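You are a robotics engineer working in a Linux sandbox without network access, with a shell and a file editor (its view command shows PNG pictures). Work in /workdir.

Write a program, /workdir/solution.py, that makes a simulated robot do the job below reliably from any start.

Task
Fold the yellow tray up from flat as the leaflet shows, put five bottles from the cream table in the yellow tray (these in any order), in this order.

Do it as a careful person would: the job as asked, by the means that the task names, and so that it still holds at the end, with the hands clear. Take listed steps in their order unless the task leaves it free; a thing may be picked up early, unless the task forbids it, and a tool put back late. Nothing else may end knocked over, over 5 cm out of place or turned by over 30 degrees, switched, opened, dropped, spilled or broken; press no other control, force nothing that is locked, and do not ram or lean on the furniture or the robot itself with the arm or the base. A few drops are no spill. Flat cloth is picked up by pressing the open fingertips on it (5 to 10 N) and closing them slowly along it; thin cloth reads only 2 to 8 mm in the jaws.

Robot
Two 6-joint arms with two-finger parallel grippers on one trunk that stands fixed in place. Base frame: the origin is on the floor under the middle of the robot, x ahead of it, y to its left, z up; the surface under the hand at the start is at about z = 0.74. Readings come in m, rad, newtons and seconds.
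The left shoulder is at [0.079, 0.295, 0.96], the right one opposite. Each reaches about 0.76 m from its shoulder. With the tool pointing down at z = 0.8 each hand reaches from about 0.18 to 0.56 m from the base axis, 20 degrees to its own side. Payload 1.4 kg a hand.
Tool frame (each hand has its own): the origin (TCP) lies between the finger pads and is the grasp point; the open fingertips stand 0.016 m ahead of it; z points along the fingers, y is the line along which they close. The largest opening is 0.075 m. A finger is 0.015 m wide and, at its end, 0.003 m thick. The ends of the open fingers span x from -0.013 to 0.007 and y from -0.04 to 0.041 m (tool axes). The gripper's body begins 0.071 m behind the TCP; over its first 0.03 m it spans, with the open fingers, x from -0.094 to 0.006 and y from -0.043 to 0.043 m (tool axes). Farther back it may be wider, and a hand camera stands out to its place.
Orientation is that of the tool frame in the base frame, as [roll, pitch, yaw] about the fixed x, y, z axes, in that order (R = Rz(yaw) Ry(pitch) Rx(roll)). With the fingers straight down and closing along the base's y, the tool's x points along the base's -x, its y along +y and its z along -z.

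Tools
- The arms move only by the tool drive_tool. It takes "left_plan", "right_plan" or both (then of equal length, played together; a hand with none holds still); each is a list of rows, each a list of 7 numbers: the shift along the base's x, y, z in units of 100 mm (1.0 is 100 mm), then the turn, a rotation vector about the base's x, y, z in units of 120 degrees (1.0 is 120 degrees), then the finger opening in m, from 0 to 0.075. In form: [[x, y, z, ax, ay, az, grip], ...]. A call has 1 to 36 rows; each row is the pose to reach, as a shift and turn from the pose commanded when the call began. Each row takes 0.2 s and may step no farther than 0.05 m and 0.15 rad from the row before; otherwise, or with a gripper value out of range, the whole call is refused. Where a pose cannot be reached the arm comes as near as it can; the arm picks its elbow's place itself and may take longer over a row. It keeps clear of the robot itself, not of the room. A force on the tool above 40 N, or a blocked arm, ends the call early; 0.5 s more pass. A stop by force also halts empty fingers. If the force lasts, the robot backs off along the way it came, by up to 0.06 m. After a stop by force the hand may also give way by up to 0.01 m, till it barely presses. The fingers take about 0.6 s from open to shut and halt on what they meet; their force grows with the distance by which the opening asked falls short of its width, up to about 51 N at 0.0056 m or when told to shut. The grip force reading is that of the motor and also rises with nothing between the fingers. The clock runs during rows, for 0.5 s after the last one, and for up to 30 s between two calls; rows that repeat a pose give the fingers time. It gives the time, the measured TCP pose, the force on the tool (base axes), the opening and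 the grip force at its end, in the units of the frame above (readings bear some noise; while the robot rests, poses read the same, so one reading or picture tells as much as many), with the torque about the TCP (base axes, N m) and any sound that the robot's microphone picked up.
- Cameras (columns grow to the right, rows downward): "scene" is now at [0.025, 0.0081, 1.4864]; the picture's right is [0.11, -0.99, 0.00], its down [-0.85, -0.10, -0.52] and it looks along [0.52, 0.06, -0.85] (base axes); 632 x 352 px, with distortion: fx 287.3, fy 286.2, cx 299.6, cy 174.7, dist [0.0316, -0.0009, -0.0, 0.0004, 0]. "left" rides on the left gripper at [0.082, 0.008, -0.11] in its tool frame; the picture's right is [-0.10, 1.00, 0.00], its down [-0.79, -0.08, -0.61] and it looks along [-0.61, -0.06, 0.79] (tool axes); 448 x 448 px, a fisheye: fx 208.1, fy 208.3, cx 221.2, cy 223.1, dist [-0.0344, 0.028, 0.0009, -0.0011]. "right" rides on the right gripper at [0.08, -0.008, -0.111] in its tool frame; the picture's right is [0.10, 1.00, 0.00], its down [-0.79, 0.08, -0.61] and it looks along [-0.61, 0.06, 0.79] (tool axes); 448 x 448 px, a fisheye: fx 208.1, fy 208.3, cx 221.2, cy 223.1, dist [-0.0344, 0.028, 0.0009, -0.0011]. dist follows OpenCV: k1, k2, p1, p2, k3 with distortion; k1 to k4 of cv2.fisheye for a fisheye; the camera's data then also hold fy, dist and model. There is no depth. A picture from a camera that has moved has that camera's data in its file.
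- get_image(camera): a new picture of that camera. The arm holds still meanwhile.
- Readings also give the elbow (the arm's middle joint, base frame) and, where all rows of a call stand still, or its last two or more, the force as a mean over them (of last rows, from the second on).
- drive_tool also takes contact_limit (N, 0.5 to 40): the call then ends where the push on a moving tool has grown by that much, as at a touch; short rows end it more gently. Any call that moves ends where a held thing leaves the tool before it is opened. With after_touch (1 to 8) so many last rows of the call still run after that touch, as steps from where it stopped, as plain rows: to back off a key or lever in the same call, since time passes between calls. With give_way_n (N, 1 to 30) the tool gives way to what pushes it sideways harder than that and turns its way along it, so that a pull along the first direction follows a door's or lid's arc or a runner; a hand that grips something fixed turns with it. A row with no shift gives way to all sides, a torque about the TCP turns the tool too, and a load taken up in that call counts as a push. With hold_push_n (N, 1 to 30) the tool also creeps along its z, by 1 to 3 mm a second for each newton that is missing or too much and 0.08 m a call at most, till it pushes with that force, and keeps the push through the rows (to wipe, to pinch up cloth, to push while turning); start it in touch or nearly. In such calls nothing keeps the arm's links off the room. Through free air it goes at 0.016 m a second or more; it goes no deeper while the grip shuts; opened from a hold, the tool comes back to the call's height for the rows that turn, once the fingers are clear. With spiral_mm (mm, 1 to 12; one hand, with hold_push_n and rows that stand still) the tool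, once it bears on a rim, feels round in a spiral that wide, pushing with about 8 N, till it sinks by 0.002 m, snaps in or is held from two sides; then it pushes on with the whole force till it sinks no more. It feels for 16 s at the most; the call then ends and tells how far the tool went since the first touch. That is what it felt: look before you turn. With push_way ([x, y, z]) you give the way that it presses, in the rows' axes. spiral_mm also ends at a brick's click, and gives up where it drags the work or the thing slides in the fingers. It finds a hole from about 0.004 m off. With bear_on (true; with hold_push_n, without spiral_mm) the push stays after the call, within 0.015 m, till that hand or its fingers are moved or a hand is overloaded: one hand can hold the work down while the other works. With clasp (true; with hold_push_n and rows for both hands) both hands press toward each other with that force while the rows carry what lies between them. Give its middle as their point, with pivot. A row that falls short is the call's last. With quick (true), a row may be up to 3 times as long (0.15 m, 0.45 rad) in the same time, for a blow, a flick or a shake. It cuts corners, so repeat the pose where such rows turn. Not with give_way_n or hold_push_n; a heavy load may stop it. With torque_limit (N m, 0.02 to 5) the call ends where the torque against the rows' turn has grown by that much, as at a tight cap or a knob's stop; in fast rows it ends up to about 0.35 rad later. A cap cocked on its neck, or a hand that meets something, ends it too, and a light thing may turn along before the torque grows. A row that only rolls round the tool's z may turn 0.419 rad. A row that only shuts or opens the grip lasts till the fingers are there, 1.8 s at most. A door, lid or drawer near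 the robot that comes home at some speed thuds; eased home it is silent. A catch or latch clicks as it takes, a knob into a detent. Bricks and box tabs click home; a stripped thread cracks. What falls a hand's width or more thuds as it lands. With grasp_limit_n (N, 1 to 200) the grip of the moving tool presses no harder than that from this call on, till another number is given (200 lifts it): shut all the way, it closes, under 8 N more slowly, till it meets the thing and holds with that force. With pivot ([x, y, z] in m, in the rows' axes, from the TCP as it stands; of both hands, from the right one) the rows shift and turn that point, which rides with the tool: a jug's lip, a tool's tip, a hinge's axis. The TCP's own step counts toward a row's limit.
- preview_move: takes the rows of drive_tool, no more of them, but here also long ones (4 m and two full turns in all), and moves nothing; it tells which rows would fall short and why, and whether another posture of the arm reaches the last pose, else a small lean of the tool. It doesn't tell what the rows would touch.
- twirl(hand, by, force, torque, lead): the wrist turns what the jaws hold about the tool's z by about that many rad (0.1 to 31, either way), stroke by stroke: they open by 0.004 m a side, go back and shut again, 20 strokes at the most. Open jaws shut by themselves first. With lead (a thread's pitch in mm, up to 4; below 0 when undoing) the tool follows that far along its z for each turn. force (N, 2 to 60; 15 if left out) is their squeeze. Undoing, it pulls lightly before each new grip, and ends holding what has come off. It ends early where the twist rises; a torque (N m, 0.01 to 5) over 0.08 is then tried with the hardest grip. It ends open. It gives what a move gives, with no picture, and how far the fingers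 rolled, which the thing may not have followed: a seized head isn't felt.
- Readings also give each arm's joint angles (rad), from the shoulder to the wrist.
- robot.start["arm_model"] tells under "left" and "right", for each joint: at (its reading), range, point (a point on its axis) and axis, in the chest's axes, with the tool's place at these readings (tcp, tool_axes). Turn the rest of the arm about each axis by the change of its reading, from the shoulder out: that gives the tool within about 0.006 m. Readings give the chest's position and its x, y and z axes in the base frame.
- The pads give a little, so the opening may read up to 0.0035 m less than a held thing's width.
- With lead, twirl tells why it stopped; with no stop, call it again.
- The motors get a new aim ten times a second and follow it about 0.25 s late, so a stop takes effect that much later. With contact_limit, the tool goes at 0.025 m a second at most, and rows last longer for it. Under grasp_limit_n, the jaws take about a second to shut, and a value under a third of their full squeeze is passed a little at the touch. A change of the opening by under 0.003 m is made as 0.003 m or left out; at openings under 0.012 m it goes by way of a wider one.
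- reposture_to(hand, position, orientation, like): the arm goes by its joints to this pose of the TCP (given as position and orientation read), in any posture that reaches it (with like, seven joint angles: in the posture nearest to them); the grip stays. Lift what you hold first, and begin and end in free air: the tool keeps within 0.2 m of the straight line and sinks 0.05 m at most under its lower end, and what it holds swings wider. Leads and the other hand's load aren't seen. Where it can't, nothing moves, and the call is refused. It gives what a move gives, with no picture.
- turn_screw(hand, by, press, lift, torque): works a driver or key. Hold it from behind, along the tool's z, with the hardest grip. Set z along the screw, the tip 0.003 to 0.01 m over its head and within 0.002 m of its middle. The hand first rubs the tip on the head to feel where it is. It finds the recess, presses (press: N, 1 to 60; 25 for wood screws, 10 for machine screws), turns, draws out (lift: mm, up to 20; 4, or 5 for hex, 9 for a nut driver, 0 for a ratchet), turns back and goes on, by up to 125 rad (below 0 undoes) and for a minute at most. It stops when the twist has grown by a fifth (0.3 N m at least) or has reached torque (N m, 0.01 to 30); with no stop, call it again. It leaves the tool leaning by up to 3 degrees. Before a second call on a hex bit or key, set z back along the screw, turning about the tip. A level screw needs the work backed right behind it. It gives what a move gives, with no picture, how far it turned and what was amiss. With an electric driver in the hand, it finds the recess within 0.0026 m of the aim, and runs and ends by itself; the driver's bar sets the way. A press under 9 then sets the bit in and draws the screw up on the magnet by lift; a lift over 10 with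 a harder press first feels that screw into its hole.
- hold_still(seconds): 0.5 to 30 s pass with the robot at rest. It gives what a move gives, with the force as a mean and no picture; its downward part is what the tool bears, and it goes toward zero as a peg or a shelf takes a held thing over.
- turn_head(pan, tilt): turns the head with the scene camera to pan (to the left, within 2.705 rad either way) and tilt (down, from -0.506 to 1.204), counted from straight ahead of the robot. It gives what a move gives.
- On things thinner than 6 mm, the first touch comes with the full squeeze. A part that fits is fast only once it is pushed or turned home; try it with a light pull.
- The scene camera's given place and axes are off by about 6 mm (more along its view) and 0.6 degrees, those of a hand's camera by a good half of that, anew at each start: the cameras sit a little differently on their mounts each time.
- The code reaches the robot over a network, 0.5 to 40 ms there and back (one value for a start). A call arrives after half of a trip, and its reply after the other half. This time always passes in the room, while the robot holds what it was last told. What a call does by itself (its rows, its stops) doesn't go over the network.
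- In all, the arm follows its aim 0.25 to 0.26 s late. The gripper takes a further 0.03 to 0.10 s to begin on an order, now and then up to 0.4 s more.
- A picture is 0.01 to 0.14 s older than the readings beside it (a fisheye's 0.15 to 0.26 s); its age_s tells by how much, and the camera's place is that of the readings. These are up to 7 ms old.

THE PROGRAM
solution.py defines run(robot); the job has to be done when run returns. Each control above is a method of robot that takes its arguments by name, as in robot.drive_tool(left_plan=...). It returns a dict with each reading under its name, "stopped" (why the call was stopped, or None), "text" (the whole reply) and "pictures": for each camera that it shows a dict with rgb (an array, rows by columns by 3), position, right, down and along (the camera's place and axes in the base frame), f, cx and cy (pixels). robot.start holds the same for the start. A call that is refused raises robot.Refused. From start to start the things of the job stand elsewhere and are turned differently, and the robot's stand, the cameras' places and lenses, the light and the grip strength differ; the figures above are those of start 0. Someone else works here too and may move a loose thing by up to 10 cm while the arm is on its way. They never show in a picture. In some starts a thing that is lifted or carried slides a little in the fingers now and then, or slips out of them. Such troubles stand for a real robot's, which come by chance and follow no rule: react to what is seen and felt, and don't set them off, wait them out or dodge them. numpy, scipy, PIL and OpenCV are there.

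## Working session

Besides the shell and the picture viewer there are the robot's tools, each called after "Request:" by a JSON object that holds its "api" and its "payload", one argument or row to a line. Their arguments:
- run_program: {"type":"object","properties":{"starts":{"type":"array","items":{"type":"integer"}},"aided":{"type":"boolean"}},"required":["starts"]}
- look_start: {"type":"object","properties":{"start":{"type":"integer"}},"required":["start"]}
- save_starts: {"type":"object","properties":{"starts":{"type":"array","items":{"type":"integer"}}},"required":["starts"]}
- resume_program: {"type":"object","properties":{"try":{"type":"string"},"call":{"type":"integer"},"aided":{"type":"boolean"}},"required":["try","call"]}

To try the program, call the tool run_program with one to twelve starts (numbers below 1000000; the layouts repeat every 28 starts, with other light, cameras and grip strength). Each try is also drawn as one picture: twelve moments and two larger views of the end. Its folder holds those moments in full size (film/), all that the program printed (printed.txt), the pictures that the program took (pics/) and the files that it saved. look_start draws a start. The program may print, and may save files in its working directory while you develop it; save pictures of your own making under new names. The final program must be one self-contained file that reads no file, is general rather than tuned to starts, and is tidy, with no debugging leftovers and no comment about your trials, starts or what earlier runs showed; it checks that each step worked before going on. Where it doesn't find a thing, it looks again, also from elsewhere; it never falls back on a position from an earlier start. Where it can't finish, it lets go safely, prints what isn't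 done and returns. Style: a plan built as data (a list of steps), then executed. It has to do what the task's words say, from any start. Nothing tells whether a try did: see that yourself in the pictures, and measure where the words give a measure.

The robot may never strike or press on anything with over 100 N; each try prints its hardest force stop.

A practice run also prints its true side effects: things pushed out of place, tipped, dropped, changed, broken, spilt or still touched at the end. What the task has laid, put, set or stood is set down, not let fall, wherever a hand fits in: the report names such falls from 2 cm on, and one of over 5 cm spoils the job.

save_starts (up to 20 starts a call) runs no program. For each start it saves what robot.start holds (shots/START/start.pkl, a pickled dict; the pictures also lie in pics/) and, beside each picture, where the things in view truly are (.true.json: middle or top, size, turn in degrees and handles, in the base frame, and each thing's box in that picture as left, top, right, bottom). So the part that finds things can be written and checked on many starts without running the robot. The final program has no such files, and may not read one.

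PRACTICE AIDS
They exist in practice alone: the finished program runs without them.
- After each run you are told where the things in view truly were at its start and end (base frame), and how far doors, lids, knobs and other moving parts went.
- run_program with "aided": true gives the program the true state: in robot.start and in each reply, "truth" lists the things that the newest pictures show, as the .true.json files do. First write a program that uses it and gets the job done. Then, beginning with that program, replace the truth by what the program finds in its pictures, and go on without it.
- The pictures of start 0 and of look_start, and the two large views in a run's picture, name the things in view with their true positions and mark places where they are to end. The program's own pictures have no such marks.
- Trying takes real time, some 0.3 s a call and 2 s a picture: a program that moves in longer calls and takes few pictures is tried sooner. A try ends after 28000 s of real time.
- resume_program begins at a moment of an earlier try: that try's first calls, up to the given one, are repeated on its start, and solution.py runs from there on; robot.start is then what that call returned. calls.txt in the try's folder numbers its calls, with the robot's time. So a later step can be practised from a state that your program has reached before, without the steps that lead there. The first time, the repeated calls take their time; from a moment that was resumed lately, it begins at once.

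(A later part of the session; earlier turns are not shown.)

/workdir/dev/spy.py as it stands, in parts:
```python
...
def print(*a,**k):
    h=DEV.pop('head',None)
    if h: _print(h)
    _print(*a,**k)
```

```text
truly, at the start (base frame, m): yellow tray middle [0.538, 0.076, 0.741], turned -79.0 degrees; bottle middle [0.5, 0.323, 0.778], turned -56.0 degrees; yellow tray inside top [0.542, 0.077, 0.743], turned -79.0 degrees; bottle middle [0.693, -0.197, 0.778], turned -83.0 degrees; bottle middle [0.539, -0.209, 0.778], turned 159.0 degrees; bottle middle [0.662, 0.394, 0.778], turned 59.0 degrees; bottle middle [0.578, 0.401, 0.778], turned -15.0 degrees; yellow tray left front ear middle [0.42, 0.196, 0.741], turned to 0.0 degrees (shut 90.0, open 0.0); yellow tray right front ear middle [0.476, -0.08, 0.741], turned to 0.0 degrees (shut 90.0, open 0.0); yellow tray left inner wall middle [0.5, 0.264, 0.741], turned to 0.0 degrees (shut 90.0, open 0.0); yellow tray left wall top middle [0.505, 0.238, 0.741], turned to 0.0 degrees (shut 90.0, open 0.0); yellow tray left outer wall middle [0.511, 0.211, 0.741], turned to 0.0 degrees (shut 90.0, open 0.0); yellow tray front wall middle [0.447, 0.058, 0.741], turned to 0.0 degrees (shut 90.0, open 0.0); yellow tray right outer wall middle [0.565, -0.059, 0.741], turned to 0.0 degrees (shut 90.0, open 0.0); yellow tray right wall top middle [0.57, -0.086, 0.741], turned to 0.0 degrees (shut 90.0, open 0.0); yellow tray right inner wall middle [0.576, -0.112, 0.741], turned to 0.0 degrees (shut 90.0, open 0.0)
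truly, at the end (base frame, m): yellow tray middle [0.486, 0.037, 0.741], turned -95.0 degrees; bottle middle [0.465, 0.099, 0.781], turned -54.0 degrees; yellow tray inside top [0.49, 0.036, 0.743], turned -95.0 degrees; bottle middle [0.514, 0.105, 0.781], turned -71.0 degrees; bottle middle [0.452, -0.025, 0.781], turned 149.0 degrees; bottle middle [0.503, -0.03, 0.781], turned 52.0 degrees; bottle middle [0.484, 0.037, 0.781], turned -116.0 degrees; deer card middle [0.453, -0.402, 0.824], turned -90.0 degrees; yellow tray left wall top middle [0.496, 0.147, 0.789], turned to 91.7 degrees (shut 90.0, open 0.0); yellow tray left outer wall middle [0.496, 0.15, 0.766], turned to 89.4 degrees (shut 90.0, open 0.0); yellow tray left inner wall middle [0.495, 0.143, 0.766], turned to 87.5 degrees (shut 90.0, open 0.0); yellow tray right wall top middle [0.477, -0.073, 0.79], turned to 90.3 degrees (shut 90.0, open 0.0); yellow tray front wall middle [0.418, 0.043, 0.766], turned to 90.6 degrees (shut 90.0, open 0.0); yellow tray right outer wall middle [0.477, -0.076, 0.766], turned to 89.4 degrees (shut 90.0, open 0.0); fish card middle [0.515, -0.48, 0.824], turned -90.0 degrees; yellow tray right inner wall middle [0.477, -0.069, 0.766], turned to 88.8 degrees (shut 90.0, open 0.0)
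truly, parts that move: yellow tray left front ear turns from 90 (shut) to 0 (open) degrees: 0 at the start, 0 to 131.4 on the way, 89.6 at the end; yellow tray right front ear turns from 90 (shut) to 0 (open) degrees: 0 at the start, 0 to 131.7 on the way, 89.6 at the end; yellow tray left inner wall turns from 90 (shut) to 0 (open) degrees: 0 at the start, 0 to 111.8 on the way, 87.5 at the end; yellow tray left wall top turns from 90 (shut) to 0 (open) degrees: 0 at the start, 0 to 99.6 on the way, 91.7 at the end; yellow tray left outer wall turns from 90 (shut) to 0 (open) degrees: 0 at the start, -0.1 to 90.6 on the way, 89.4 at the end; yellow tray front wall turns from 90 (shut) to 0 (open) degrees: 0 at the start, 0 to 91.6 on the way, 90.6 at the end; yellow tray right outer wall turns from 90 (shut) to 0 (open) degrees: 0 at the start, 0 to 90.6 on the way, 89.4 at the end; yellow tray right wall top turns from 90 (shut) to 0 (open) degrees: 0 at the start, 0 to 100 on the way, 90.3 at the end

start 183: the program ran to its end; ended at 797 s after 317 calls; force stops 0; side effects: none; picture: runs/103_start183/film.png
truly, at the start (base frame, m): yellow tray middle [0.511, 0.031, 0.741], turned -85.0 degrees; bottle middle [0.599, 0.306, 0.778], turned 94.0 degrees; yellow tray inside top [0.515, 0.031, 0.743], turned -85.0 degrees; bottle middle [0.339, -0.227, 0.778], turned 158.0 degrees; bottle middle [0.472, 0.334, 0.778], turned -7.0 degrees; bottle middle [0.512, -0.271, 0.778], turned -123.0 degrees; bottle middle [0.412, 0.365, 0.778], turned -89.0 degrees; yellow tray left front ear middle [0.407, 0.163, 0.741], turned to 0.0 degrees (shut 90.0, open 0.0); yellow tray left inner wall middle [0.494, 0.222, 0.741], turned to 0.0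 degrees (shut 90.0, open 0.0); yellow tray left wall top middle [0.497, 0.195, 0.741], turned to 0.0 degrees (shut 90.0, open 0.0); yellow tray left outer wall middle [0.499, 0.168, 0.741], turned to 0.0 degrees (shut 90.0, open 0.0); yellow tray front wall middle [0.419, 0.023, 0.741], turned to 0.0 degrees (shut 90.0, open 0.0); yellow tray right front ear middle [0.432, -0.117, 0.741], turned to 0.0 degrees (shut 90.0, open 0.0); yellow tray left back ear middle [0.59, 0.179, 0.741], turned to 0.0 degrees (shut 90.0, open 0.0); yellow tray right outer wall middle [0.523, -0.106, 0.741], turned to 0.0 degrees (shut 90.0, open 0.0); yellow tray right wall top middle [0.526, -0.133, 0.741], turned to 0.0 degrees (shut 90.0, open 0.0)
truly, at the end (base frame, m): yellow tray middle [0.407, 0.057, 0.741], turned -67.0 degrees; bottle middle [0.41, -0.009, 0.781], turned 175.0 degrees; yellow tray inside top [0.411, 0.058, 0.743], turned -67.0 degrees; bottle middle [0.354, 0.104, 0.781], turned 18.0 degrees; bottle middle [0.405, 0.055, 0.781], turned -57.0 degrees; bottle middle [0.464, 0.008, 0.781], turned -114.0 degrees; bottle middle [0.404, 0.127, 0.781], turned 103.0 degrees; yellow tray left wall top middle [0.364, 0.158, 0.79], turned to 88.1 degrees (shut 90.0, open 0.0); deer card middle [0.353, -0.452, 0.824], turned -90.0 degrees; yellow tray left outer wall middle [0.362, 0.161, 0.766], turned to 89.4 degrees (shut 90.0, open 0.0); yellow tray left inner wall middle [0.365, 0.155, 0.766], turned to 91.0 degrees (shut 90.0, open 0.0); yellow tray right wall top middle [0.451, -0.044, 0.789], turned to 91.7 degrees (shut 90.0, open 0.0); yellow tray right outer wall middle [0.452, -0.047, 0.766], turned to 89.4 degrees (shut 90.0, open 0.0); yellow tray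 front wall middle [0.344, 0.03, 0.766], turned to 90.6 degrees (shut 90.0, open 0.0); yellow tray right inner wall middle [0.449, -0.041, 0.766], turned to 87.4 degrees (shut 90.0, open 0.0); fish card middle [0.415, -0.53, 0.824], turned -90.0 degrees
truly, parts that move: yellow tray left front ear turns from 90 (shut) to 0 (open) degrees: 0 at the start, 0 to 131 on the way, 89.6 at the end; yellow tray left inner wall turns from 90 (shut) to 0 (open) degrees: 0 at the start, 0 to 110.6 on the way, 91 at the end; yellow tray left wall top turns from 90 (shut) to 0 (open) degrees: 0 at the start, -0.1 to 99.5 on the way, 88.1 at the end; yellow tray left outer wall turns from 90 (shut) to 0 (open) degrees: 0 at the start, -0.2 to 90.6 on the way, 89.4 at the end; yellow tray front wall turns from 90 (shut) to 0 (open) degrees: 0 at the start, 0 to 92.1 on the way, 90.6 at the end; yellow tray right front ear turns from 90 (shut) to 0 (open) degrees: 0 at the start, 0 to 134.4 on the way, 89.6 at the end; yellow tray left back ear turns from 90 (shut) to 0 (open) degrees: 0 at the start, -1.8 to 128.1 on the way, 89.6 at the end; yellow tray right outer wall turns from 90 (shut) to 0 (open) degrees: 0 at the start, 0 to 90.6 on the way, 89.4 at the end

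start 184: the program ran to its end; ended at 1041 s after 408 calls; force stops 1, the hardest at 40 N; side effects: none; picture: runs/103_start184/film.png
truly, at the start (base frame, m): yellow tray middle [0.485, 0.247, 0.741], turned -96.0 degrees; bottle middle [0.35, 0.493, 0.778], turned -105.0 degrees; yellow tray inside top [0.489, 0.247, 0.743], turned -96.0 degrees; bottle middle [0.572, 0.481, 0.778], turned 96.0 degrees; bottle middle [0.376, 0.429, 0.778], turned -6.0 degrees; bottle middle [0.587, -0.083, 0.778], turned -97.0 degrees; bottle middle [0.363, -0.058, 0.778], turned 156.0 degrees; deer card middle [0.353, -0.302, 0.824], turned -90.0 degrees; fish card middle [0.415, -0.38, 0.824], turned -90.0 degrees; car card middle [0.471, -0.458, 0.824], turned -90.0 degrees; yellow tray left front ear middle [0.409, 0.397, 0.741], turned to 0.0 degrees (shut 90.0, open 0.0); yellow tray left inner wall middle [0.506, 0.438, 0.741], turned to 0.0 degrees (shut 90.0, open 0.0); yellow tray left wall top middle [0.503, 0.411, 0.741], turned to 0.0 degrees (shut 90.0, open 0.0); yellow tray left outer wall middle [0.5, 0.384, 0.741], turned to 0.0 degrees (shut 90.0, open 0.0); yellow tray front wall middle [0.393, 0.257, 0.741], turned to 0.0 degrees (shut 90.0, open 0.0); yellow tray left back ear middle [0.592, 0.377, 0.741], turned to 0.0 degrees (shut 90.0, open 0.0)
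truly, at the end (base frame, m): yellow tray middle [0.427, 0.083, 0.741], turned -102.0 degrees; bottle middle [0.425, 0.082, 0.781], turned 34.0 degrees; yellow tray inside top [0.431, 0.082, 0.743], turned -102.0 degrees; bottle middle [0.413, 0.148, 0.781], turned -91.0 degrees; bottle middle [0.467, 0.143, 0.781], turned 53.0 degrees; bottle middle [0.384, 0.028, 0.781], turned 83.0 degrees; bottle middle [0.436, 0.014, 0.781], turned -5.0 degrees; deer card middle [0.353, -0.302, 0.824], turned -90.0 degrees; fish card middle [0.415, -0.38, 0.824], turned -90.0 degrees; yellow tray left wall top middle [0.449, 0.191, 0.789], turned to 92.0 degrees (shut 90.0, open 0.0); yellow tray left outer wall middle [0.45, 0.194, 0.766], turned to 89.4 degrees (shut 90.0, open 0.0); yellow tray left inner wall middle [0.449, 0.187, 0.766], turned to 87.2 degrees (shut 90.0, open 0.0); yellow tray front wall middle [0.359, 0.097, 0.766], turned to 90.6 degrees (shut 90.0, open 0.0); car card middle [0.471, -0.458, 0.824], turned -90.0 degrees; yellow tray right wall top middle [0.404, -0.025, 0.79], turned to 89.2 degrees (shut 90.0, open 0.0); yellow tray back wall middle [0.494, 0.068, 0.766], turned to 89.4 degrees (shut 90.0, open 0.0)
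truly, parts that move: yellow tray left front ear turns from 90 (shut) to 0 (open) degrees: 0 at the start, 0 to 131.9 on the way, 89.6 at the end; yellow tray left inner wall turns from 90 (shut) to 0 (open) degrees: 0 at the start, 0 to 109.5 on the way, 87.2 at the end; yellow tray left wall top turns from 90 (shut) to 0 (open) degrees: 0 at the start, 0 to 99.4 on the way, 92 at the end; yellow tray left outer wall turns from 90 (shut) to 0 (open) degrees: 0 at the start, 0 to 90.6 on the way, 89.4 at the end; yellow tray front wall turns from 90 (shut) to 0 (open) degrees: 0 at the start, 0 to 91.9 on the way, 90.6 at the end; yellow tray left back ear turns from 90 (shut) to 0 (open) degrees: 0 at the start, -2.7 to 137.9 on the way, 89.6 at the end; yellow tray right front ear turns from 90 (shut) to 0 (open) degrees: 0 at the start, 0 to 131.8 on the way, 89.6 at the end; yellow tray right outer wall turns from 90 (shut) to 0 (open) degrees: 0 at the start, 0 to 90.6 on the way, 89.4 at the end
turn in the far left ear: the left arm was stopped: out of reach
turn in the near right ear: the right hand had no room to fold ear

start 185: the program ran to its end; ended at 885 s after 360 calls; force stops 0; side effects: none; picture: runs/103_start185/film.png
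truly, at the start (base frame, m): yellow tray middle [0.44, 0.187, 0.741], turned -63.0 degrees; bottle middle [0.483, -0.172, 0.778], turned -114.0 degrees; yellow tray inside top [0.444, 0.189, 0.743], turned -63.0 degrees; bottle middle [0.605, 0.405, 0.778], turned 0.0 degrees; bottle middle [0.383, -0.177, 0.778], turned -179.0 degrees; bottle middle [0.344, 0.402, 0.778], turned -100.0 degrees; bottle middle [0.469, 0.427, 0.778], turned 93.0 degrees; yellow tray right front ear middle [0.422, 0.02, 0.741], turned to 0.0 degrees (shut 90.0, open 0.0); yellow tray left inner wall middle [0.354, 0.358, 0.741], turned to 0.0 degrees (shut 90.0, open 0.0); yellow tray left wall top middle [0.366, 0.334, 0.741], turned to 0.0 degrees (shut 90.0, open 0.0); yellow tray left front ear middle [0.295, 0.271, 0.741], turned to 0.0 degrees (shut 90.0, open 0.0); yellow tray left outer wall middle [0.378, 0.31, 0.741], turned to 0.0 degrees (shut 90.0, open 0.0); yellow tray front wall middle [0.357, 0.145, 0.741], turned to 0.0 degrees (shut 90.0, open 0.0); yellow tray left back ear middle [0.459, 0.354, 0.741], turned to 0.0 degrees (shut 90.0, open 0.0); yellow tray right outer wall middle [0.503, 0.064, 0.741], turned to 0.0 degrees (shut 90.0, open 0.0); yellow tray right wall top middle [0.515, 0.04, 0.741], turned to 0.0 degrees (shut 90.0, open 0.0)
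truly, at the end (base frame, m): yellow tray middle [0.413, 0.146, 0.741], turned -109.0 degrees; bottle middle [0.407, 0.211, 0.781], turned -115.0 degrees; yellow tray inside top [0.417, 0.145, 0.743], turned -109.0 degrees; bottle middle [0.456, 0.199, 0.781], turned 47.0 degrees; bottle middle [0.368, 0.09, 0.781], turned 149.0 degrees; bottle middle [0.425, 0.071, 0.781], turned -144.0 degrees; bottle middle [0.413, 0.153, 0.781], turned -44.0 degrees; deer card middle [0.353, -0.352, 0.824], turned -90.0 degrees; yellow tray front wall middle [0.348, 0.168, 0.766], turned to 90.6 degrees (shut 90.0, open 0.0); yellow tray left wall top middle [0.449, 0.25, 0.789], turned to 92.5 degrees (shut 90.0, open 0.0); fish card middle [0.415, -0.43, 0.824], turned -90.0 degrees; yellow tray left inner wall middle [0.447, 0.247, 0.766], turned to 86.7 degrees (shut 90.0, open 0.0); yellow tray left outer wall middle [0.45, 0.253, 0.766], turned to 89.4 degrees (shut 90.0, open 0.0); yellow tray right wall top middle [0.378, 0.041, 0.79], turned to 90.3 degrees (shut 90.0, open 0.0); yellow tray right inner wall middle [0.379, 0.045, 0.766], turned to 88.8 degrees (shut 90.0, open 0.0); yellow tray right outer wall middle [0.377, 0.038, 0.766], turned to 89.4 degrees (shut 90.0, open 0.0)
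truly, parts that move: yellow tray right front ear turns from 90 (shut) to 0 (open) degrees: 0 at the start, 0 to 130.2 on the way, 89.6 at the end; yellow tray left inner wall turns from 90 (shut) to 0 (open) degrees: 0 at the start, 0 to 107.8 on the way, 86.7 at the end; yellow tray left wall top turns from 90 (shut) to 0 (open) degrees: 0 at the start, 0 to 98.8 on the way, 92.5 at the end; yellow tray left front ear turns from 90 (shut) to 0 (open) degrees: 0 at the start, 0 to 134.9 on the way, 89.6 at the end; yellow tray left outer wall turns from 90 (shut) to 0 (open) degrees: 0 at the start, 0 to 90.6 on the way, 89.4 at the end; yellow tray front wall turns from 90 (shut) to 0 (open) degrees: 0 at the start, 0 to 92.1 on the way, 90.6 at the end; yellow tray left back ear turns from 90 (shut) to 0 (open) degrees: 0 at the start, -2.3 to 128.6 on the way, 89.6 at the end; yellow tray right outer wall turns from 90 (shut) to 0 (open) degrees: 0 at the start, 0 to 90.6 on the way, 89.4 at the end

start 188: the program ran to its end; ended at 990 s after 379 calls; force stops 2, the hardest at 40 N; side effects: none; picture: runs/103_start188/film.png
truly, at the start (base frame, m): yellow tray middle [0.517, 0.173, 0.741], turned -84.0 degrees; bottle middle [0.402, -0.033, 0.778], turned -170.0 degrees; yellow tray inside top [0.521, 0.174, 0.743], turned -84.0 degrees; bottle middle [0.425, 0.432, 0.778], turned -124.0 degrees; bottle middle [0.728, 0.407, 0.778], turned 106.0 degrees; bottle middle [0.635, -0.069, 0.778], turned -105.0 degrees; bottle middle [0.489, 0.489, 0.778], turned 1.0 degrees; deer card middle [0.403, -0.302, 0.824], turned -90.0 degrees; fish card middle [0.465, -0.38, 0.824], turned -90.0 degrees; car card middle [0.521,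 -0.458, 0.824], turned -90.0 degrees; yellow tray left front ear middle [0.412, 0.304, 0.741], turned to 0.0 degrees (shut 90.0, open 0.0); yellow tray front wall middle [0.425, 0.164, 0.741], turned to 0.0 degrees (shut 90.0, open 0.0); yellow tray left wall top middle [0.501, 0.337, 0.741], turned to 0.0 degrees (shut 90.0, open 0.0); yellow tray left inner wall middle [0.499, 0.364, 0.741], turned to 0.0 degrees (shut 90.0, open 0.0); yellow tray left outer wall middle [0.504, 0.31, 0.741], turned to 0.0 degrees (shut 90.0, open 0.0); yellow tray left back ear middle [0.595, 0.322, 0.741], turned to 0.0 degrees (shut 90.0, open 0.0)
truly, at the end (base frame, m): yellow tray middle [0.446, 0.09, 0.741], turned -108.0 degrees; bottle middle [0.395, 0.038, 0.781], turned 124.0 degrees; yellow tray inside top [0.449, 0.088, 0.743], turned -108.0 degrees; bottle middle [0.447, 0.019, 0.781], turned -165.0 degrees; bottle middle [0.44, 0.158, 0.781], turned -159.0 degrees; bottle middle [0.442, 0.09, 0.781], turned -53.0 degrees; bottle middle [0.494, 0.144, 0.781], turned 98.0 degrees; deer card middle [0.403, -0.302, 0.824], turned -90.0 degrees; fish card middle [0.465, -0.38, 0.824], turned -90.0 degrees; yellow tray front wall middle [0.38, 0.111, 0.766], turned to 90.6 degrees (shut 90.0, open 0.0); yellow tray left wall top middle [0.479, 0.195, 0.789], turned to 92.0 degrees (shut 90.0, open 0.0); yellow tray left inner wall middle [0.478, 0.191, 0.766], turned to 87.2 degrees (shut 90.0, open 0.0); yellow tray left outer wall middle [0.48, 0.198, 0.766], turned to 89.4 degrees (shut 90.0, open 0.0); yellow tray right wall top middle [0.412, -0.015, 0.79], turned to 89.8 degrees (shut 90.0, open 0.0); yellow tray right outer wall middle [0.411, -0.018, 0.766],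 turned to 89.4 degrees (shut 90.0, open 0.0); car card middle [0.521, -0.458, 0.824], turned -90.0 degrees
truly, parts that move: yellow tray left front ear turns from 90 (shut) to 0 (open) degrees: 0 at the start, 0 to 132.9 on the way, 89.6 at the end; yellow tray front wall turns from 90 (shut) to 0 (open) degrees: 0 at the start, 0 to 92.2 on the way, 90.6 at the end; yellow tray left wall top turns from 90 (shut) to 0 (open) degrees: 0 at the start, 0 to 99.6 on the way, 92 at the end; yellow tray left inner wall turns from 90 (shut) to 0 (open) degrees: 0 at the start, 0 to 109.9 on the way, 87.2 at the end; yellow tray left outer wall turns from 90 (shut) to 0 (open) degrees: 0 at the start, -0.4 to 90.6 on the way, 89.4 at the end; yellow tray left back ear turns from 90 (shut) to 0 (open) degrees: 0 at the start, -3.6 to 125.2 on the way, 89.6 at the end; yellow tray right front ear turns from 90 (shut) to 0 (open) degrees: 0 at the start, 0 to 130.8 on the way, 89.6 at the end; yellow tray back wall turns from 90 (shut) to 0 (open) degrees: 0 at the start, 0 to 140.2 on the way, 89.4 at the end
crease the near wall: the left arm was stopped: stopped in row 17 (right hand): the force on the tool passed its limit at 40 N (the readings are from after the stop); the commanded pose is now the measured one
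put bottle 1 in the tray: the left arm was stopped: stopped in row 7 (left hand): the held thing left the tool; the commanded pose is now the measured one

start 191: the program ran to its end; ended at 925 s after 328 calls; force stops 1, the hardest at 40 N; side effects: none; picture: runs/103_start191/film.png
truly, at the start (base frame, m): yellow tray middle [0.553, 0.248, 0.741], turned 63.0 degrees; bottle middle [0.458, 0.464, 0.778], turned -107.0 degrees; yellow tray inside top [0.549, 0.25, 0.743], turned 63.0 degrees; bottle middle [0.639, 0.47, 0.778], turned 113.0 degrees; bottle middle [0.531, 0.491, 0.778], turned 14.0 degrees; bottle middle [0.485, -0.09, 0.778], turned -147.0 degrees; bottle middle [0.682, 0.025, 0.778], turned -123.0 degrees; deer card middle [0.403, -0.302, 0.824], turned -90.0 degrees; fish card middle [0.465, -0.38, 0.824], turned -90.0 degrees; car card middle [0.521, -0.458, 0.824], turned -90.0 degrees; yellow tray left back ear middle [0.407, 0.164, 0.741], turned to 0.0 degrees (shut 90.0, open 0.0); yellow tray back wall middle [0.469, 0.29, 0.741], turned to 0.0 degrees (shut 90.0, open 0.0); yellow tray right back ear middle [0.534, 0.415, 0.741], turned to 0.0 degrees (shut 90.0, open 0.0); yellow tray left outer wall middle [0.491, 0.125, 0.741], turned to 0.0 degrees (shut 90.0, open 0.0); yellow tray left wall top middle [0.478, 0.101, 0.741], turned to 0.0 degrees (shut 90.0, open 0.0); yellow tray left inner wall middle [0.466, 0.077, 0.741], turned to 0.0 degrees (shut 90.0, open 0.0)
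truly, at the end (base frame, m): yellow tray middle [0.447, 0.091, 0.741], turned 73.0 degrees; bottle middle [0.439, 0.485, 0.778], turned -177.0 degrees; yellow tray inside top [0.443, 0.093, 0.743], turned 73.0 degrees; bottle middle [0.377, -0.169, 0.778], turned -6.0 degrees; bottle middle [0.455, -0.167, 0.778], turned 76.0 degrees; bottle middle [0.485, -0.09, 0.778], turned -147.0 degrees; bottle middle [0.682, 0.025, 0.778], turned -123.0 degrees; deer card middle [0.403, -0.302, 0.824], turned -90.0 degrees; fish card middle [0.465, -0.38, 0.824], turned -90.0 degrees; yellow tray back wall middle [0.381, 0.112, 0.766], turned to 89.5 degrees (shut 90.0, open 0.0); yellow tray left inner wall middle [0.395, -0.077, 0.789], turned to 1.2 degrees (shut 90.0, open 0.0); yellow tray right wall top middle [0.479, 0.197, 0.789], turned to 92.5 degrees (shut 90.0, open 0.0); yellow tray right outer wall middle [0.48, 0.2, 0.766], turned to 89.4 degrees (shut 90.0, open 0.0); yellow tray right inner wall middle [0.478, 0.193, 0.766], turned to 86.7 degrees (shut 90.0, open 0.0); yellow tray left wall top middle [0.401, -0.057, 0.772], turned to 1.1 degrees (shut 90.0, open 0.0); yellow tray left outer wall middle [0.408, -0.036, 0.756], turned to 36.5 degrees (shut 90.0, open 0.0)
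truly, parts that move: yellow tray left back ear turns from 90 (shut) to 0 (open) degrees: 0 at the start, 0 to 132.3 on the way, 86.8 at the end; yellow tray back wall turns from 90 (shut) to 0 (open) degrees: 0 at the start, 0 to 95.2 on the way, 89.5 at the end; yellow tray right back ear turns from 90 (shut) to 0 (open) degrees: 0 at the start, 0 to 135 on the way, 89.6 at the end; yellow tray left outer wall turns from 90 (shut) to 0 (open) degrees: 0 at the start, -0.1 to 38.9 on the way, 36.5 at the end; yellow tray left wall top turns from 90 (shut) to 0 (open) degrees: 0 at the start, 0 to 7.3 on the way, 1.1 at the end; yellow tray left inner wall turns from 90 (shut) to 0 (open) degrees: 0 at the start, 0 to 6.2 on the way, 1.2 at the end; yellow tray right outer wall turns from 90 (shut) to 0 (open) degrees: 0 at the start, -1.6 to 90.8 on the way, 89.4 at the end; yellow tray right wall top turns from 90 (shut) to 0 (open) degrees: 0 at the start, -0.1 to 99.4 on the way, 92.5 at the end
roll the right end in and latch it: the bottle is no longer there
roll the right end in and latch it: the bottle is no longer there
roll the right end in and latch it: the bottle is no longer there
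roll the right end in and latch it: the bottle is no longer there
Not done: roll the right end in and latch it; press the right end level; put bottle 1 in the tray; put bottle 2 in the tray; put bottle 3 in the tray; put bottle 4 in the tray; put bottle 5 in the tray; take the hands clear and check the result

start 193: the program ran to its end; ended at 973 s after 385 calls; force stops 0; side effects: none; picture: runs/103_start193/film.png
truly, at the start (base frame, m): yellow tray middle [0.544, 0.22, 0.741], turned 113.0 degrees; bottle middle [0.679, 0.47, 0.778], turned 65.0 degrees; yellow tray inside top [0.54, 0.218, 0.743], turned 113.0 degrees; bottle middle [0.489, -0.06, 0.778], turned -156.0 degrees; bottle middle [0.669, 0.396, 0.778], turned -13.0 degrees; bottle middle [0.611, -0.093, 0.778], turned -96.0 degrees; bottle middle [0.515, 0.504, 0.778], turned -96.0 degrees; yellow tray right back ear middle [0.404, 0.313, 0.741], turned to 0.0 degrees (shut 90.0, open 0.0); deer card middle [0.453, -0.302, 0.824], turned -90.0 degrees; fish card middle [0.515, -0.38, 0.824], turned -90.0 degrees; yellow tray right inner wall middle [0.469, 0.396, 0.741], turned to 0.0 degrees (shut 90.0, open 0.0); yellow tray right wall top middle [0.48, 0.372, 0.741], turned to 0.0 degrees (shut 90.0, open 0.0); yellow tray right outer wall middle [0.49, 0.346, 0.741], turned to 0.0 degrees (shut 90.0, open 0.0); yellow tray back wall middle [0.458, 0.184, 0.741], turned to 0.0 degrees (shut 90.0, open 0.0); car card middle [0.571, -0.458, 0.824], turned -90.0 degrees; yellow tray right front ear middle [0.574, 0.385, 0.741], turned to 0.0 degrees (shut 90.0, open 0.0)
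truly, at the end (base frame, m): yellow tray middle [0.501, 0.128, 0.741], turned 71.0 degrees; bottle middle [0.495, 0.065, 0.781], turned -123.0 degrees; yellow tray inside top [0.497, 0.129, 0.743], turned 71.0 degrees; bottle middle [0.495, 0.198, 0.781], turned -123.0 degrees; bottle middle [0.448, 0.077, 0.781], turned -55.0 degrees; bottle middle [0.541, 0.181, 0.781], turned 36.0 degrees; bottle middle [0.497, 0.13, 0.781], turned -131.0 degrees; deer card middle [0.453, -0.302, 0.824], turned -90.0 degrees; yellow tray back wall middle [0.436, 0.151, 0.766], turned to 89.4 degrees (shut 90.0, open 0.0); fish card middle [0.515, -0.38, 0.824], turned -90.0 degrees; yellow tray right wall top middle [0.538, 0.232, 0.789], turned to 90.7 degrees (shut 90.0, open 0.0); yellow tray right inner wall middle [0.537, 0.228, 0.766], turned to 88.4 degrees (shut 90.0, open 0.0); yellow tray right outer wall middle [0.539, 0.235, 0.766], turned to 89.4 degrees (shut 90.0, open 0.0); yellow tray left wall top middle [0.465, 0.024, 0.79], turned to 87.0 degrees (shut 90.0, open 0.0); yellow tray left inner wall middle [0.466, 0.027, 0.766], turned to 92.2 degrees (shut 90.0, open 0.0); yellow tray left outer wall middle [0.464, 0.021, 0.766], turned to 89.4 degrees (shut 90.0, open 0.0)
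truly, parts that move: yellow tray right back ear turns from 90 (shut) to 0 (open) degrees: 0 at the start, 0 to 132.8 on the way, 89.6 at the end; yellow tray right inner wall turns from 90 (shut) to 0 (open) degrees: 0 at the start, 0 to 108.6 on the way, 88.4 at the end; yellow tray right wall top turns from 90 (shut) to 0 (open) degrees: 0 at the start, 0 to 99.6 on the way, 90.7 at the end; yellow tray right outer wall turns from 90 (shut) to 0 (open) degrees: 0 at the start, -0.3 to 90.7 on the way, 89.4 at the end; yellow tray back wall turns from 90 (shut) to 0 (open) degrees: 0 at the start, 0 to 91.6 on the way, 89.4 at the end; yellow tray right front ear turns from 90 (shut) to 0 (open) degrees: 0 at the start, -3.4 to 136.2 on the way, 89.6 at the end; yellow tray left back ear turns from 90 (shut) to 0 (open) degrees: 0 at the start, 0 to 127.6 on the way, 89.6 at the end; yellow tray front wall turns from 90 (shut) to 0 (open) degrees: 0 at the start, -0.1 to 139.8 on the way, 89.4 at the end
crease the near wall: the right arm was stopped: stopped in row 13 (right hand): the arm was blocked (hand on something outside); the commanded pose is now the measured one

start 194: the program ran to its end; ended at 858 s after 349 calls; force stops 0; side effects: none; picture: runs/103_start194/film.png
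truly, at the start (base frame, m): yellow tray middle [0.526, 0.186, 0.741], turned -80.0 degrees; bottle middle [0.513, 0.472, 0.778], turned -10.0 degrees; yellow tray inside top [0.53, 0.187, 0.743], turned -80.0 degrees; bottle middle [0.67, 0.447, 0.778], turned 94.0 degrees; bottle middle [0.405, 0.431, 0.778], turned -60.0 degrees; bottle middle [0.663, -0.014, 0.778], turned -76.0 degrees; bottle middle [0.438, -0.074, 0.778], turned -150.0 degrees; yellow tray left front ear middle [0.412, 0.309, 0.741], turned to 0.0 degrees (shut 90.0, open 0.0); yellow tray right front ear middle [0.459, 0.032, 0.741], turned to 0.0 degrees (shut 90.0, open 0.0); yellow tray front wall middle [0.434, 0.17, 0.741], turned to 0.0 degrees (shut 90.0, open 0.0); yellow tray left wall top middle [0.498, 0.349, 0.741], turned to 0.0 degrees (shut 90.0, open 0.0); yellow tray left inner wall middle [0.494, 0.375, 0.741], turned to 0.0 degrees (shut 90.0, open 0.0); yellow tray left outer wall middle [0.503, 0.322, 0.741], turned to 0.0 degrees (shut 90.0, open 0.0); yellow tray right outer wall middle [0.549, 0.051, 0.741], turned to 0.0 degrees (shut 90.0, open 0.0); yellow tray right wall top middle [0.554, 0.024, 0.741], turned to 0.0 degrees (shut 90.0, open 0.0); yellow tray right inner wall middle [0.559, -0.003, 0.741], turned to 0.0 degrees (shut 90.0, open 0.0)
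truly, at the end (base frame, m): yellow tray middle [0.469, 0.13, 0.741], turned -93.0 degrees; bottle middle [0.441, 0.064, 0.781], turned 143.0 degrees; yellow tray inside top [0.473, 0.13, 0.743], turned -93.0 degrees; bottle middle [0.445, 0.192, 0.781], turned -78.0 degrees; bottle middle [0.465, 0.128, 0.781], turned -48.0 degrees; bottle middle [0.502, 0.195, 0.781], turned 68.0 degrees; bottle middle [0.486, 0.064, 0.781], turned -27.0 degrees; deer card middle [0.403, -0.302, 0.824], turned -90.0 degrees; fish card middle [0.465, -0.38, 0.824], turned -90.0 degrees; yellow tray left wall top middle [0.475, 0.24, 0.789], turned to 91.6 degrees (shut 90.0, open 0.0); yellow tray front wall middle [0.4, 0.134, 0.766], turned to 90.6 degrees (shut 90.0, open 0.0); yellow tray left outer wall middle [0.475, 0.243, 0.766], turned to 89.4 degrees (shut 90.0, open 0.0); yellow tray left inner wall middle [0.474, 0.236, 0.766], turned to 87.5 degrees (shut 90.0, open 0.0); car card middle [0.521, -0.458, 0.824], turned -90.0 degrees; yellow tray right wall top middle [0.463, 0.02, 0.789], turned to 90.8 degrees (shut 90.0, open 0.0); yellow tray back wall middle [0.538, 0.126, 0.766], turned to 89.4 degrees (shut 90.0, open 0.0)
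truly, parts that move: yellow tray left front ear turns from 90 (shut) to 0 (open) degrees: 0 at the start, 0 to 134.9 on the way, 89.6 at the end; yellow tray right front ear turns from 90 (shut) to 0 (open) degrees: 0 at the start, 0 to 129.2 on the way, 89.6 at the end; yellow tray front wall turns from 90 (shut) to 0 (open) degrees: 0 at the start, 0 to 91.9 on the way, 90.6 at the end; yellow tray left wall top turns from 90 (shut) to 0 (open) degrees: 0 at the start, 0 to 99.6 on the way, 91.6 at the end; yellow tray left inner wall turns from 90 (shut) to 0 (open) degrees: 0 at the start, 0 to 107.6 on the way, 87.5 at the end; yellow tray left outer wall turns from 90 (shut) to 0 (open) degrees: 0 at the start, 0 to 90.6 on the way, 89.4 at the end; yellow tray right outer wall turns from 90 (shut) to 0 (open) degrees: 0 at the start, 0 to 90.6 on the way, 89.4 at the end; yellow tray right wall top turns from 90 (shut) to 0 (open) degrees: 0 at the start, 0 to 100.1 on the way, 90.8 at the end

start 195: the program ran to its end; ended at 970 s after 371 calls; force stops 0; side effects: none; picture: runs/103_start195/film.png
truly, at the start (base frame, m): yellow tray middle [0.521, 0.018, 0.741], turned -105.0 degrees; bottle middle [0.628, 0.292, 0.778], turned 83.0 degrees; yellow tray inside top [0.525, 0.017, 0.743], turned -105.0 degrees; bottle middle [0.452, 0.256, 0.778], turned -97.0 degrees; bottle middle [0.713, -0.188, 0.778], turned -88.0 degrees; bottle middle [0.476, -0.24, 0.778], turned 150.0 degrees; bottle middle [0.556, 0.323, 0.778], turned 9.0 degrees; yellow tray right front ear middle [0.397, -0.094, 0.741], turned to 0.0 degrees (shut 90.0, open 0.0); yellow tray left front ear middle [0.468, 0.178, 0.741], turned to 0.0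 degrees (shut 90.0, open 0.0); yellow tray right inner wall middle [0.473, -0.167, 0.741], turned to 0.0 degrees (shut 90.0, open 0.0); yellow tray right wall top middle [0.479, -0.141, 0.741], turned to 0.0 degrees (shut 90.0, open 0.0); yellow tray right outer wall middle [0.486, -0.115, 0.741], turned to 0.0 degrees (shut 90.0, open 0.0); yellow tray front wall middle [0.431, 0.042, 0.741], turned to 0.0 degrees (shut 90.0, open 0.0); yellow tray left outer wall middle [0.556, 0.152, 0.741], turned to 0.0 degrees (shut 90.0, open 0.0); yellow tray left wall top middle [0.563, 0.178, 0.741], turned to 0.0 degrees (shut 90.0, open 0.0); yellow tray left inner wall middle [0.569, 0.204, 0.741], turned to 0.0 degrees (shut 90.0, open 0.0)
truly, at the end (base frame, m): yellow tray middle [0.526, 0.017, 0.741], turned -94.0 degrees; bottle middle [0.494, -0.048, 0.781], turned -122.0 degrees; yellow tray inside top [0.53, 0.017, 0.743], turned -94.0 degrees; bottle middle [0.554, 0.081, 0.781], turned 133.0 degrees; bottle middle [0.5, 0.082, 0.781], turned 30.0 degrees; bottle middle [0.546, -0.052, 0.781], turned 144.0 degrees; bottle middle [0.528, 0.014, 0.781], turned -83.0 degrees; deer card middle [0.453, -0.452, 0.824], turned -90.0 degrees; yellow tray left wall top middle [0.534, 0.127, 0.789], turned to 90.7 degrees (shut 90.0, open 0.0); yellow tray right wall top middle [0.518, -0.093, 0.79], turned to 90.3 degrees (shut 90.0, open 0.0); yellow tray left outer wall middle [0.534, 0.131, 0.766], turned to 89.4 degrees (shut 90.0, open 0.0); yellow tray left inner wall middle [0.533, 0.123, 0.766], turned to 88.5 degrees (shut 90.0, open 0.0); yellow tray right outer wall middle [0.518, -0.096, 0.766], turned to 89.4 degrees (shut 90.0, open 0.0); yellow tray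 right inner wall middle [0.518, -0.089, 0.766], turned to 88.9 degrees (shut 90.0, open 0.0); yellow tray front wall middle [0.457, 0.022, 0.766], turned to 90.6 degrees (shut 90.0, open 0.0); fish card middle [0.515, -0.53, 0.824], turned -90.0 degrees
truly, parts that move: yellow tray right front ear turns from 90 (shut) to 0 (open) degrees: 0 at the start, 0 to 131.6 on the way, 89.6 at the end; yellow tray left front ear turns from 90 (shut) to 0 (open) degrees: 0 at the start, 0 to 135.1 on the way, 89.6 at the end; yellow tray right inner wall turns from 90 (shut) to 0 (open) degrees: 0 at the start, 0 to 110.1 on the way, 88.9 at the end; yellow tray right wall top turns from 90 (shut) to 0 (open) degrees: 0 at the start, 0 to 100 on the way, 90.3 at the end; yellow tray right outer wall turns from 90 (shut) to 0 (open) degrees: 0 at the start, 0 to 90.6 on the way, 89.4 at the end; yellow tray front wall turns from 90 (shut) to 0 (open) degrees: 0 at the start, 0 to 91.6 on the way, 90.6 at the end; yellow tray left outer wall turns from 90 (shut) to 0 (open) degrees: 0 at the start, 0 to 90.7 on the way, 89.4 at the end; yellow tray left wall top turns from 90 (shut) to 0 (open) degrees: 0 at the start, 0 to 99.3 on the way, 90.7 at the end
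```

View /workdir/runs/103_start191/film.png

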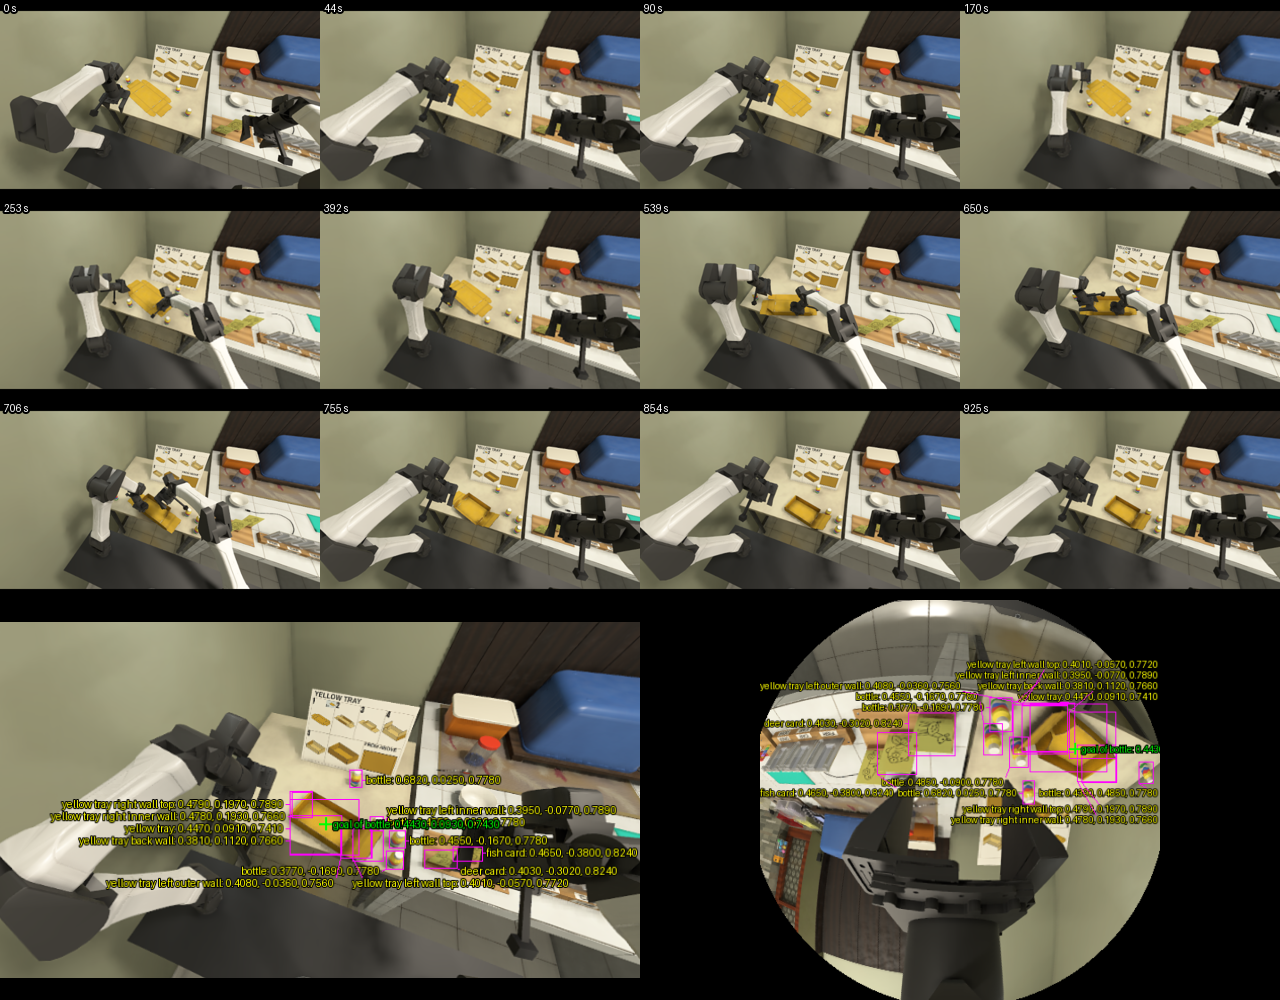

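```bash
cd /workdir && ls runs/103_start191 runs/103_start191/pics | tail -40; tail -45 runs/103_start191/calls.txt | cut -c1-220; grep -n "stop" runs/103_start*/calls.txt | cut -c1-250
```

```text
297_left.json
297_left.png
298_scene.json
298_scene.png
300_left.json
300_left.png
333_scene.json
333_scene.png
334_left.json
334_left.png
335_right.json
335_right.png
337_left.json
337_left.png
343_right.json
343_right.png
345_scene.json
345_scene.png
346_left.json
346_left.png
347_right.json
347_right.png
349_right.json
349_right.png
351_scene.json
351_scene.png
352_left.json
352_left.png
353_right.json
353_right.png
355_right.json
355_right.png
357_scene.json
357_scene.png
358_left.json
358_left.png
359_right.json
359_right.png
361_right.json
361_right.png
284 828.2 s drive_tool
285 829.1 s drive_tool
286 830.1 s drive_tool
287 831.0 s drive_tool
288 832.4 s drive_tool
289 834.1 s drive_tool
290 835.6 s drive_tool
291 836.3 s reposture_to
292 837.7 s drive_tool
293 838.4 s reposture_to
294 839.2 s drive_tool
295 841.9 s drive_tool
296 846.2 s drive_tool
297 849.0 s drive_tool
298 854.2 s drive_tool
299 854.3 s get_image
300 854.4 s get_image
301 854.5 s get_image
302 861.9 s drive_tool
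303 861.9 s get_image
304 863.8 s drive_tool
305 867.4 s drive_tool
306 868.7 s drive_tool
307 875.8 s drive_tool
308 880.9 s drive_tool
309 880.9 s get_image
310 886.0 s drive_tool
311 886.1 s get_image
312 886.2 s get_image
313 886.3 s get_image
314 894.4 s drive_tool
315 894.4 s get_image
316 899.3 s drive_tool
317 899.4 s get_image
318 899.5 s get_image
319 899.6 s get_image
320 906.9 s drive_tool
321 907.0 s get_image
322 911.9 s drive_tool
323 912.0 s get_image
324 912.1 s get_image
325 912.2 s get_image
326 920.5 s drive_tool
327 920.5 s get_image
328 925.5 s drive_tool
```

```bash
cd /workdir && cat src/d_rig.py | sed -n 60,189p; python3 - <<'E'
import cv2,numpy as np,json
d='/workdir/runs/103_start191/pics/'
ims=[cv2.imread(d+f'{n}.png') for n in ('343_right','349_right','347_right','361_right')]
cv2.imwrite('/workdir/tmp/m.png',cv2.resize(np.vstack([np.hstack(ims[:2]),np.hstack(ims[2:])]),None,fx=1.4,fy=1.4,interpolation=cv2.INTER_CUBIC))
print(open(d+'343_right.json').read())
E
```

```text
        return self.chain.fk(self.joints())[:2]

    def mounted(self, shift=None, twist=None):
        """The hand camera's true place and axes in the tool frame."""
        shift, twist = (self.mount_shift, self.mount_turn) if shift is None else (shift, twist)
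        return TIP + turn(twist) @ (self.mount[0] + shift - TIP), turn(twist) @ self.mount[1]

    def point(self, tool=TIP):
        p, R = self.pose()
        return p + R @ tool

    def aim(self, tool=TIP):
        """The waypoint last driven to."""
        p, R = self.chain.fk(self.goal)[:2]
        return Way(p + R @ tool, R, self.grip, self.force, tool)

    def levers(self, q, tool):
        p, R, points, axes = self.chain.fk(q)
        return np.cross(axes, (p + (R @ tool[..., None])[..., 0])[..., None, :] - points)

    def felt(self, tool=TIP):
        """The force that the tool exerts, from how far the joints stand off their commands."""
        weight = 1 / (STIFFNESS * FRICTION)
        torque = STIFFNESS * (self.order - self.read - self.friction * self.heading)
        return np.linalg.lstsq(self.levers(self.joints(), tool) * weight[:, None], torque * weight, rcond=None)[0]

    def spheres(self):
        return self.chain.spheres(self.joints(), self.grip)

    def spheres_at(self, way):
        return self.chain.spheres(self.chain.ik(way.tcp, way.R)[0], way.grip)


class Rig:
    """The robot's controls, with the joints' give, friction and offsets made up for."""

    def __init__(self, robot):
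        self.robot = robot
        self.arms = {side: Arm(side, robot.start) for side in SIDES}
        self.reply, self.clicked, self.scene = robot.start, False, None
        self.berth = .005           # between the arms; more after the robot has found them too close

    def note(self, reply):
        if 'left_position' in reply:
            self.reply = reply
            for side, arm in self.arms.items():
                arm.read, arm.width = A(reply[side + '_joint angles'])[JOINTS], reply[side + '_grip_width']
        self.clicked |= 'click' in reply['text']
        self.berth += .01 * ('meet the other arm' in reply['text'])
        return reply

    def move(self, side, ways, step=.03, turn_step=.1, **options):
        arm = self.arms[side]
        p, R, grips, forces, tools = trace(arm.aim(), ways, step, turn_step)
        q, room = arm.chain.ik(p, R)
        if room.min() < -.05:
            raise Trouble(f'the {side} hand cannot reach that far')
        self.drive(side, q, grips, (arm.levers(q, tools) @ forces[..., None])[..., 0], forces, **options)

    def drive(self, side, path, grips, torques, forces, carrying=False, pressing=False, **options):
        """Follow a path of joint angles. A press that is stopped by force has been hard enough, and is wound up."""
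        arm, other = self.arms[side], self.arms[OTHER[side]]
        steps, lapses = list(zip(path, grips, torques, forces)), 0
        while steps:
            if not arm.in_step:
                self.get_in_step(side)
            rows, goal, heading, order = [], arm.goal, arm.heading, arm.order
            for index, (q, grip, torque, force) in enumerate(steps):
                heading = np.clip(heading + (q - goal) / .003, -1, 1)
                give = torque / STIFFNESS
                target = q - arm.offset + heading * (arm.friction + arm.play) + give / max(abs(give).max() / STRAIN, 1)
                target = np.clip(target, arm.chain.range[:, 0] + .005, arm.chain.range[:, 1] - .005)
                (p0, p1), (R0, R1) = arm.chain.fk([order, target])[:2]
                count = math.ceil(max(np.linalg.norm(p1 - p0) / .045, np.linalg.norm(rotvec(R1 @ R0.T)) / .14, .1))
                if len(rows) + count > 36:
                    break
                rows += [(order + (target - order) * k / count, q, heading, grip, force, index) for k in range(1, count + 1)]
                goal, order = q, target
            p, R = arm.chain.fk([arm.order] + [row[0] for row in rows])[:2]
            plan = np.c_[(p[1:] - p[0]) * 10, rotvec(R[1:] @ R[0].T) / math.radians(120),
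                         np.clip([row[3] for row in rows], 0, OPEN)]
            reply = self.note(self.robot.drive_tool(**{side + '_plan': plan.tolist()}, **options))
            stop = reply['stopped'] or ('out of reach' if 'out of reach' in reply['text'] else None)
            where = re.search(r'row (\d+)', stop or '')
            arm.order, arm.goal, arm.heading, arm.grip, arm.force, index = rows[min(int(where[1]), len(rows)) - 1 if where else -1]
            steps = steps[index + (not stop):]
            if reply['stopped']:
                other.order, other.in_step = other.read, False
            if stop:
                arm.order, arm.goal, arm.force, arm.in_step = arm.read, arm.joints(), NO_FORCE, False
                lapses += 1
                if pressing and 'force' in stop and lapses == 1:
                    steps = steps[-1:]
                elif 'left the tool' not in stop or carrying or lapses > 3:
                    raise Trouble(f'the {side} arm was stopped: {stop}')
                if other.force.any():
                    self.move(other.side, [other.aim().but(rows=3)], carrying=True)

    def get_in_step(self, side):
        """After a stop of either arm the commanded pose is unknown; command it anew."""
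        arm = self.arms[side]
        p, R = arm.chain.fk(arm.order)[:2]
        with contextlib.suppress(self.robot.Refused):
            self.note(self.robot.reposture_to(hand=side, position=p.tolist(), like=np.insert(arm.order, 2, 0).tolist(),
                                              orientation=Rotation.from_matrix(R).as_euler('xyz').tolist()))
            arm.in_step = True

    def wait(self, seconds):
        self.note(self.robot.hold_still(seconds=seconds))

    def turn_head(self, pan):
        self.note(self.robot.turn_head(pan=pan, tilt=1.))
        self.scene = None

    def picture(self, name):
        camera = Camera(self.note(self.robot.get_image(camera=name))['pictures'][name])
        if name in SIDES:
            arm = self.arms[name]
            R = Rotation.from_euler('xyz', self.reply[name + '_orientation']).as_matrix()
            arm.mount = R.T @ (camera.p - self.reply[name + '_position']), R.T @ camera.R
            camera.read, camera.heading, camera.doubt = arm.read, arm.heading, arm.doubt
            (p, R), (place, axes) = arm.pose(), arm.mounted()
            camera.p, camera.R = p + R @ place, R @ axes
        elif self.scene:
            camera.p, camera.R, camera.doubt = *self.scene, A([.002] * 3 + [.003] * 3)
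        for side, arm in self.arms.items():
            if side != name:
                camera.hide(arm.spheres(), RADII * 1.2)
        return camera

{"position": [0.3803, -0.0663, 0.941], "right": [0.179, 0.9836, -0.0202], "down": [0.6184, -0.0965, 0.7799], "along": [0.7652, -0.1521, -0.6256], "f": 208.1, "cx": 221.2, "cy": 223.1, "fy": 208.3, "dist": [-0.0344, 0.028, 0.0009, -0.0011], "model": "fisheye", "age_s": 0.19}
```

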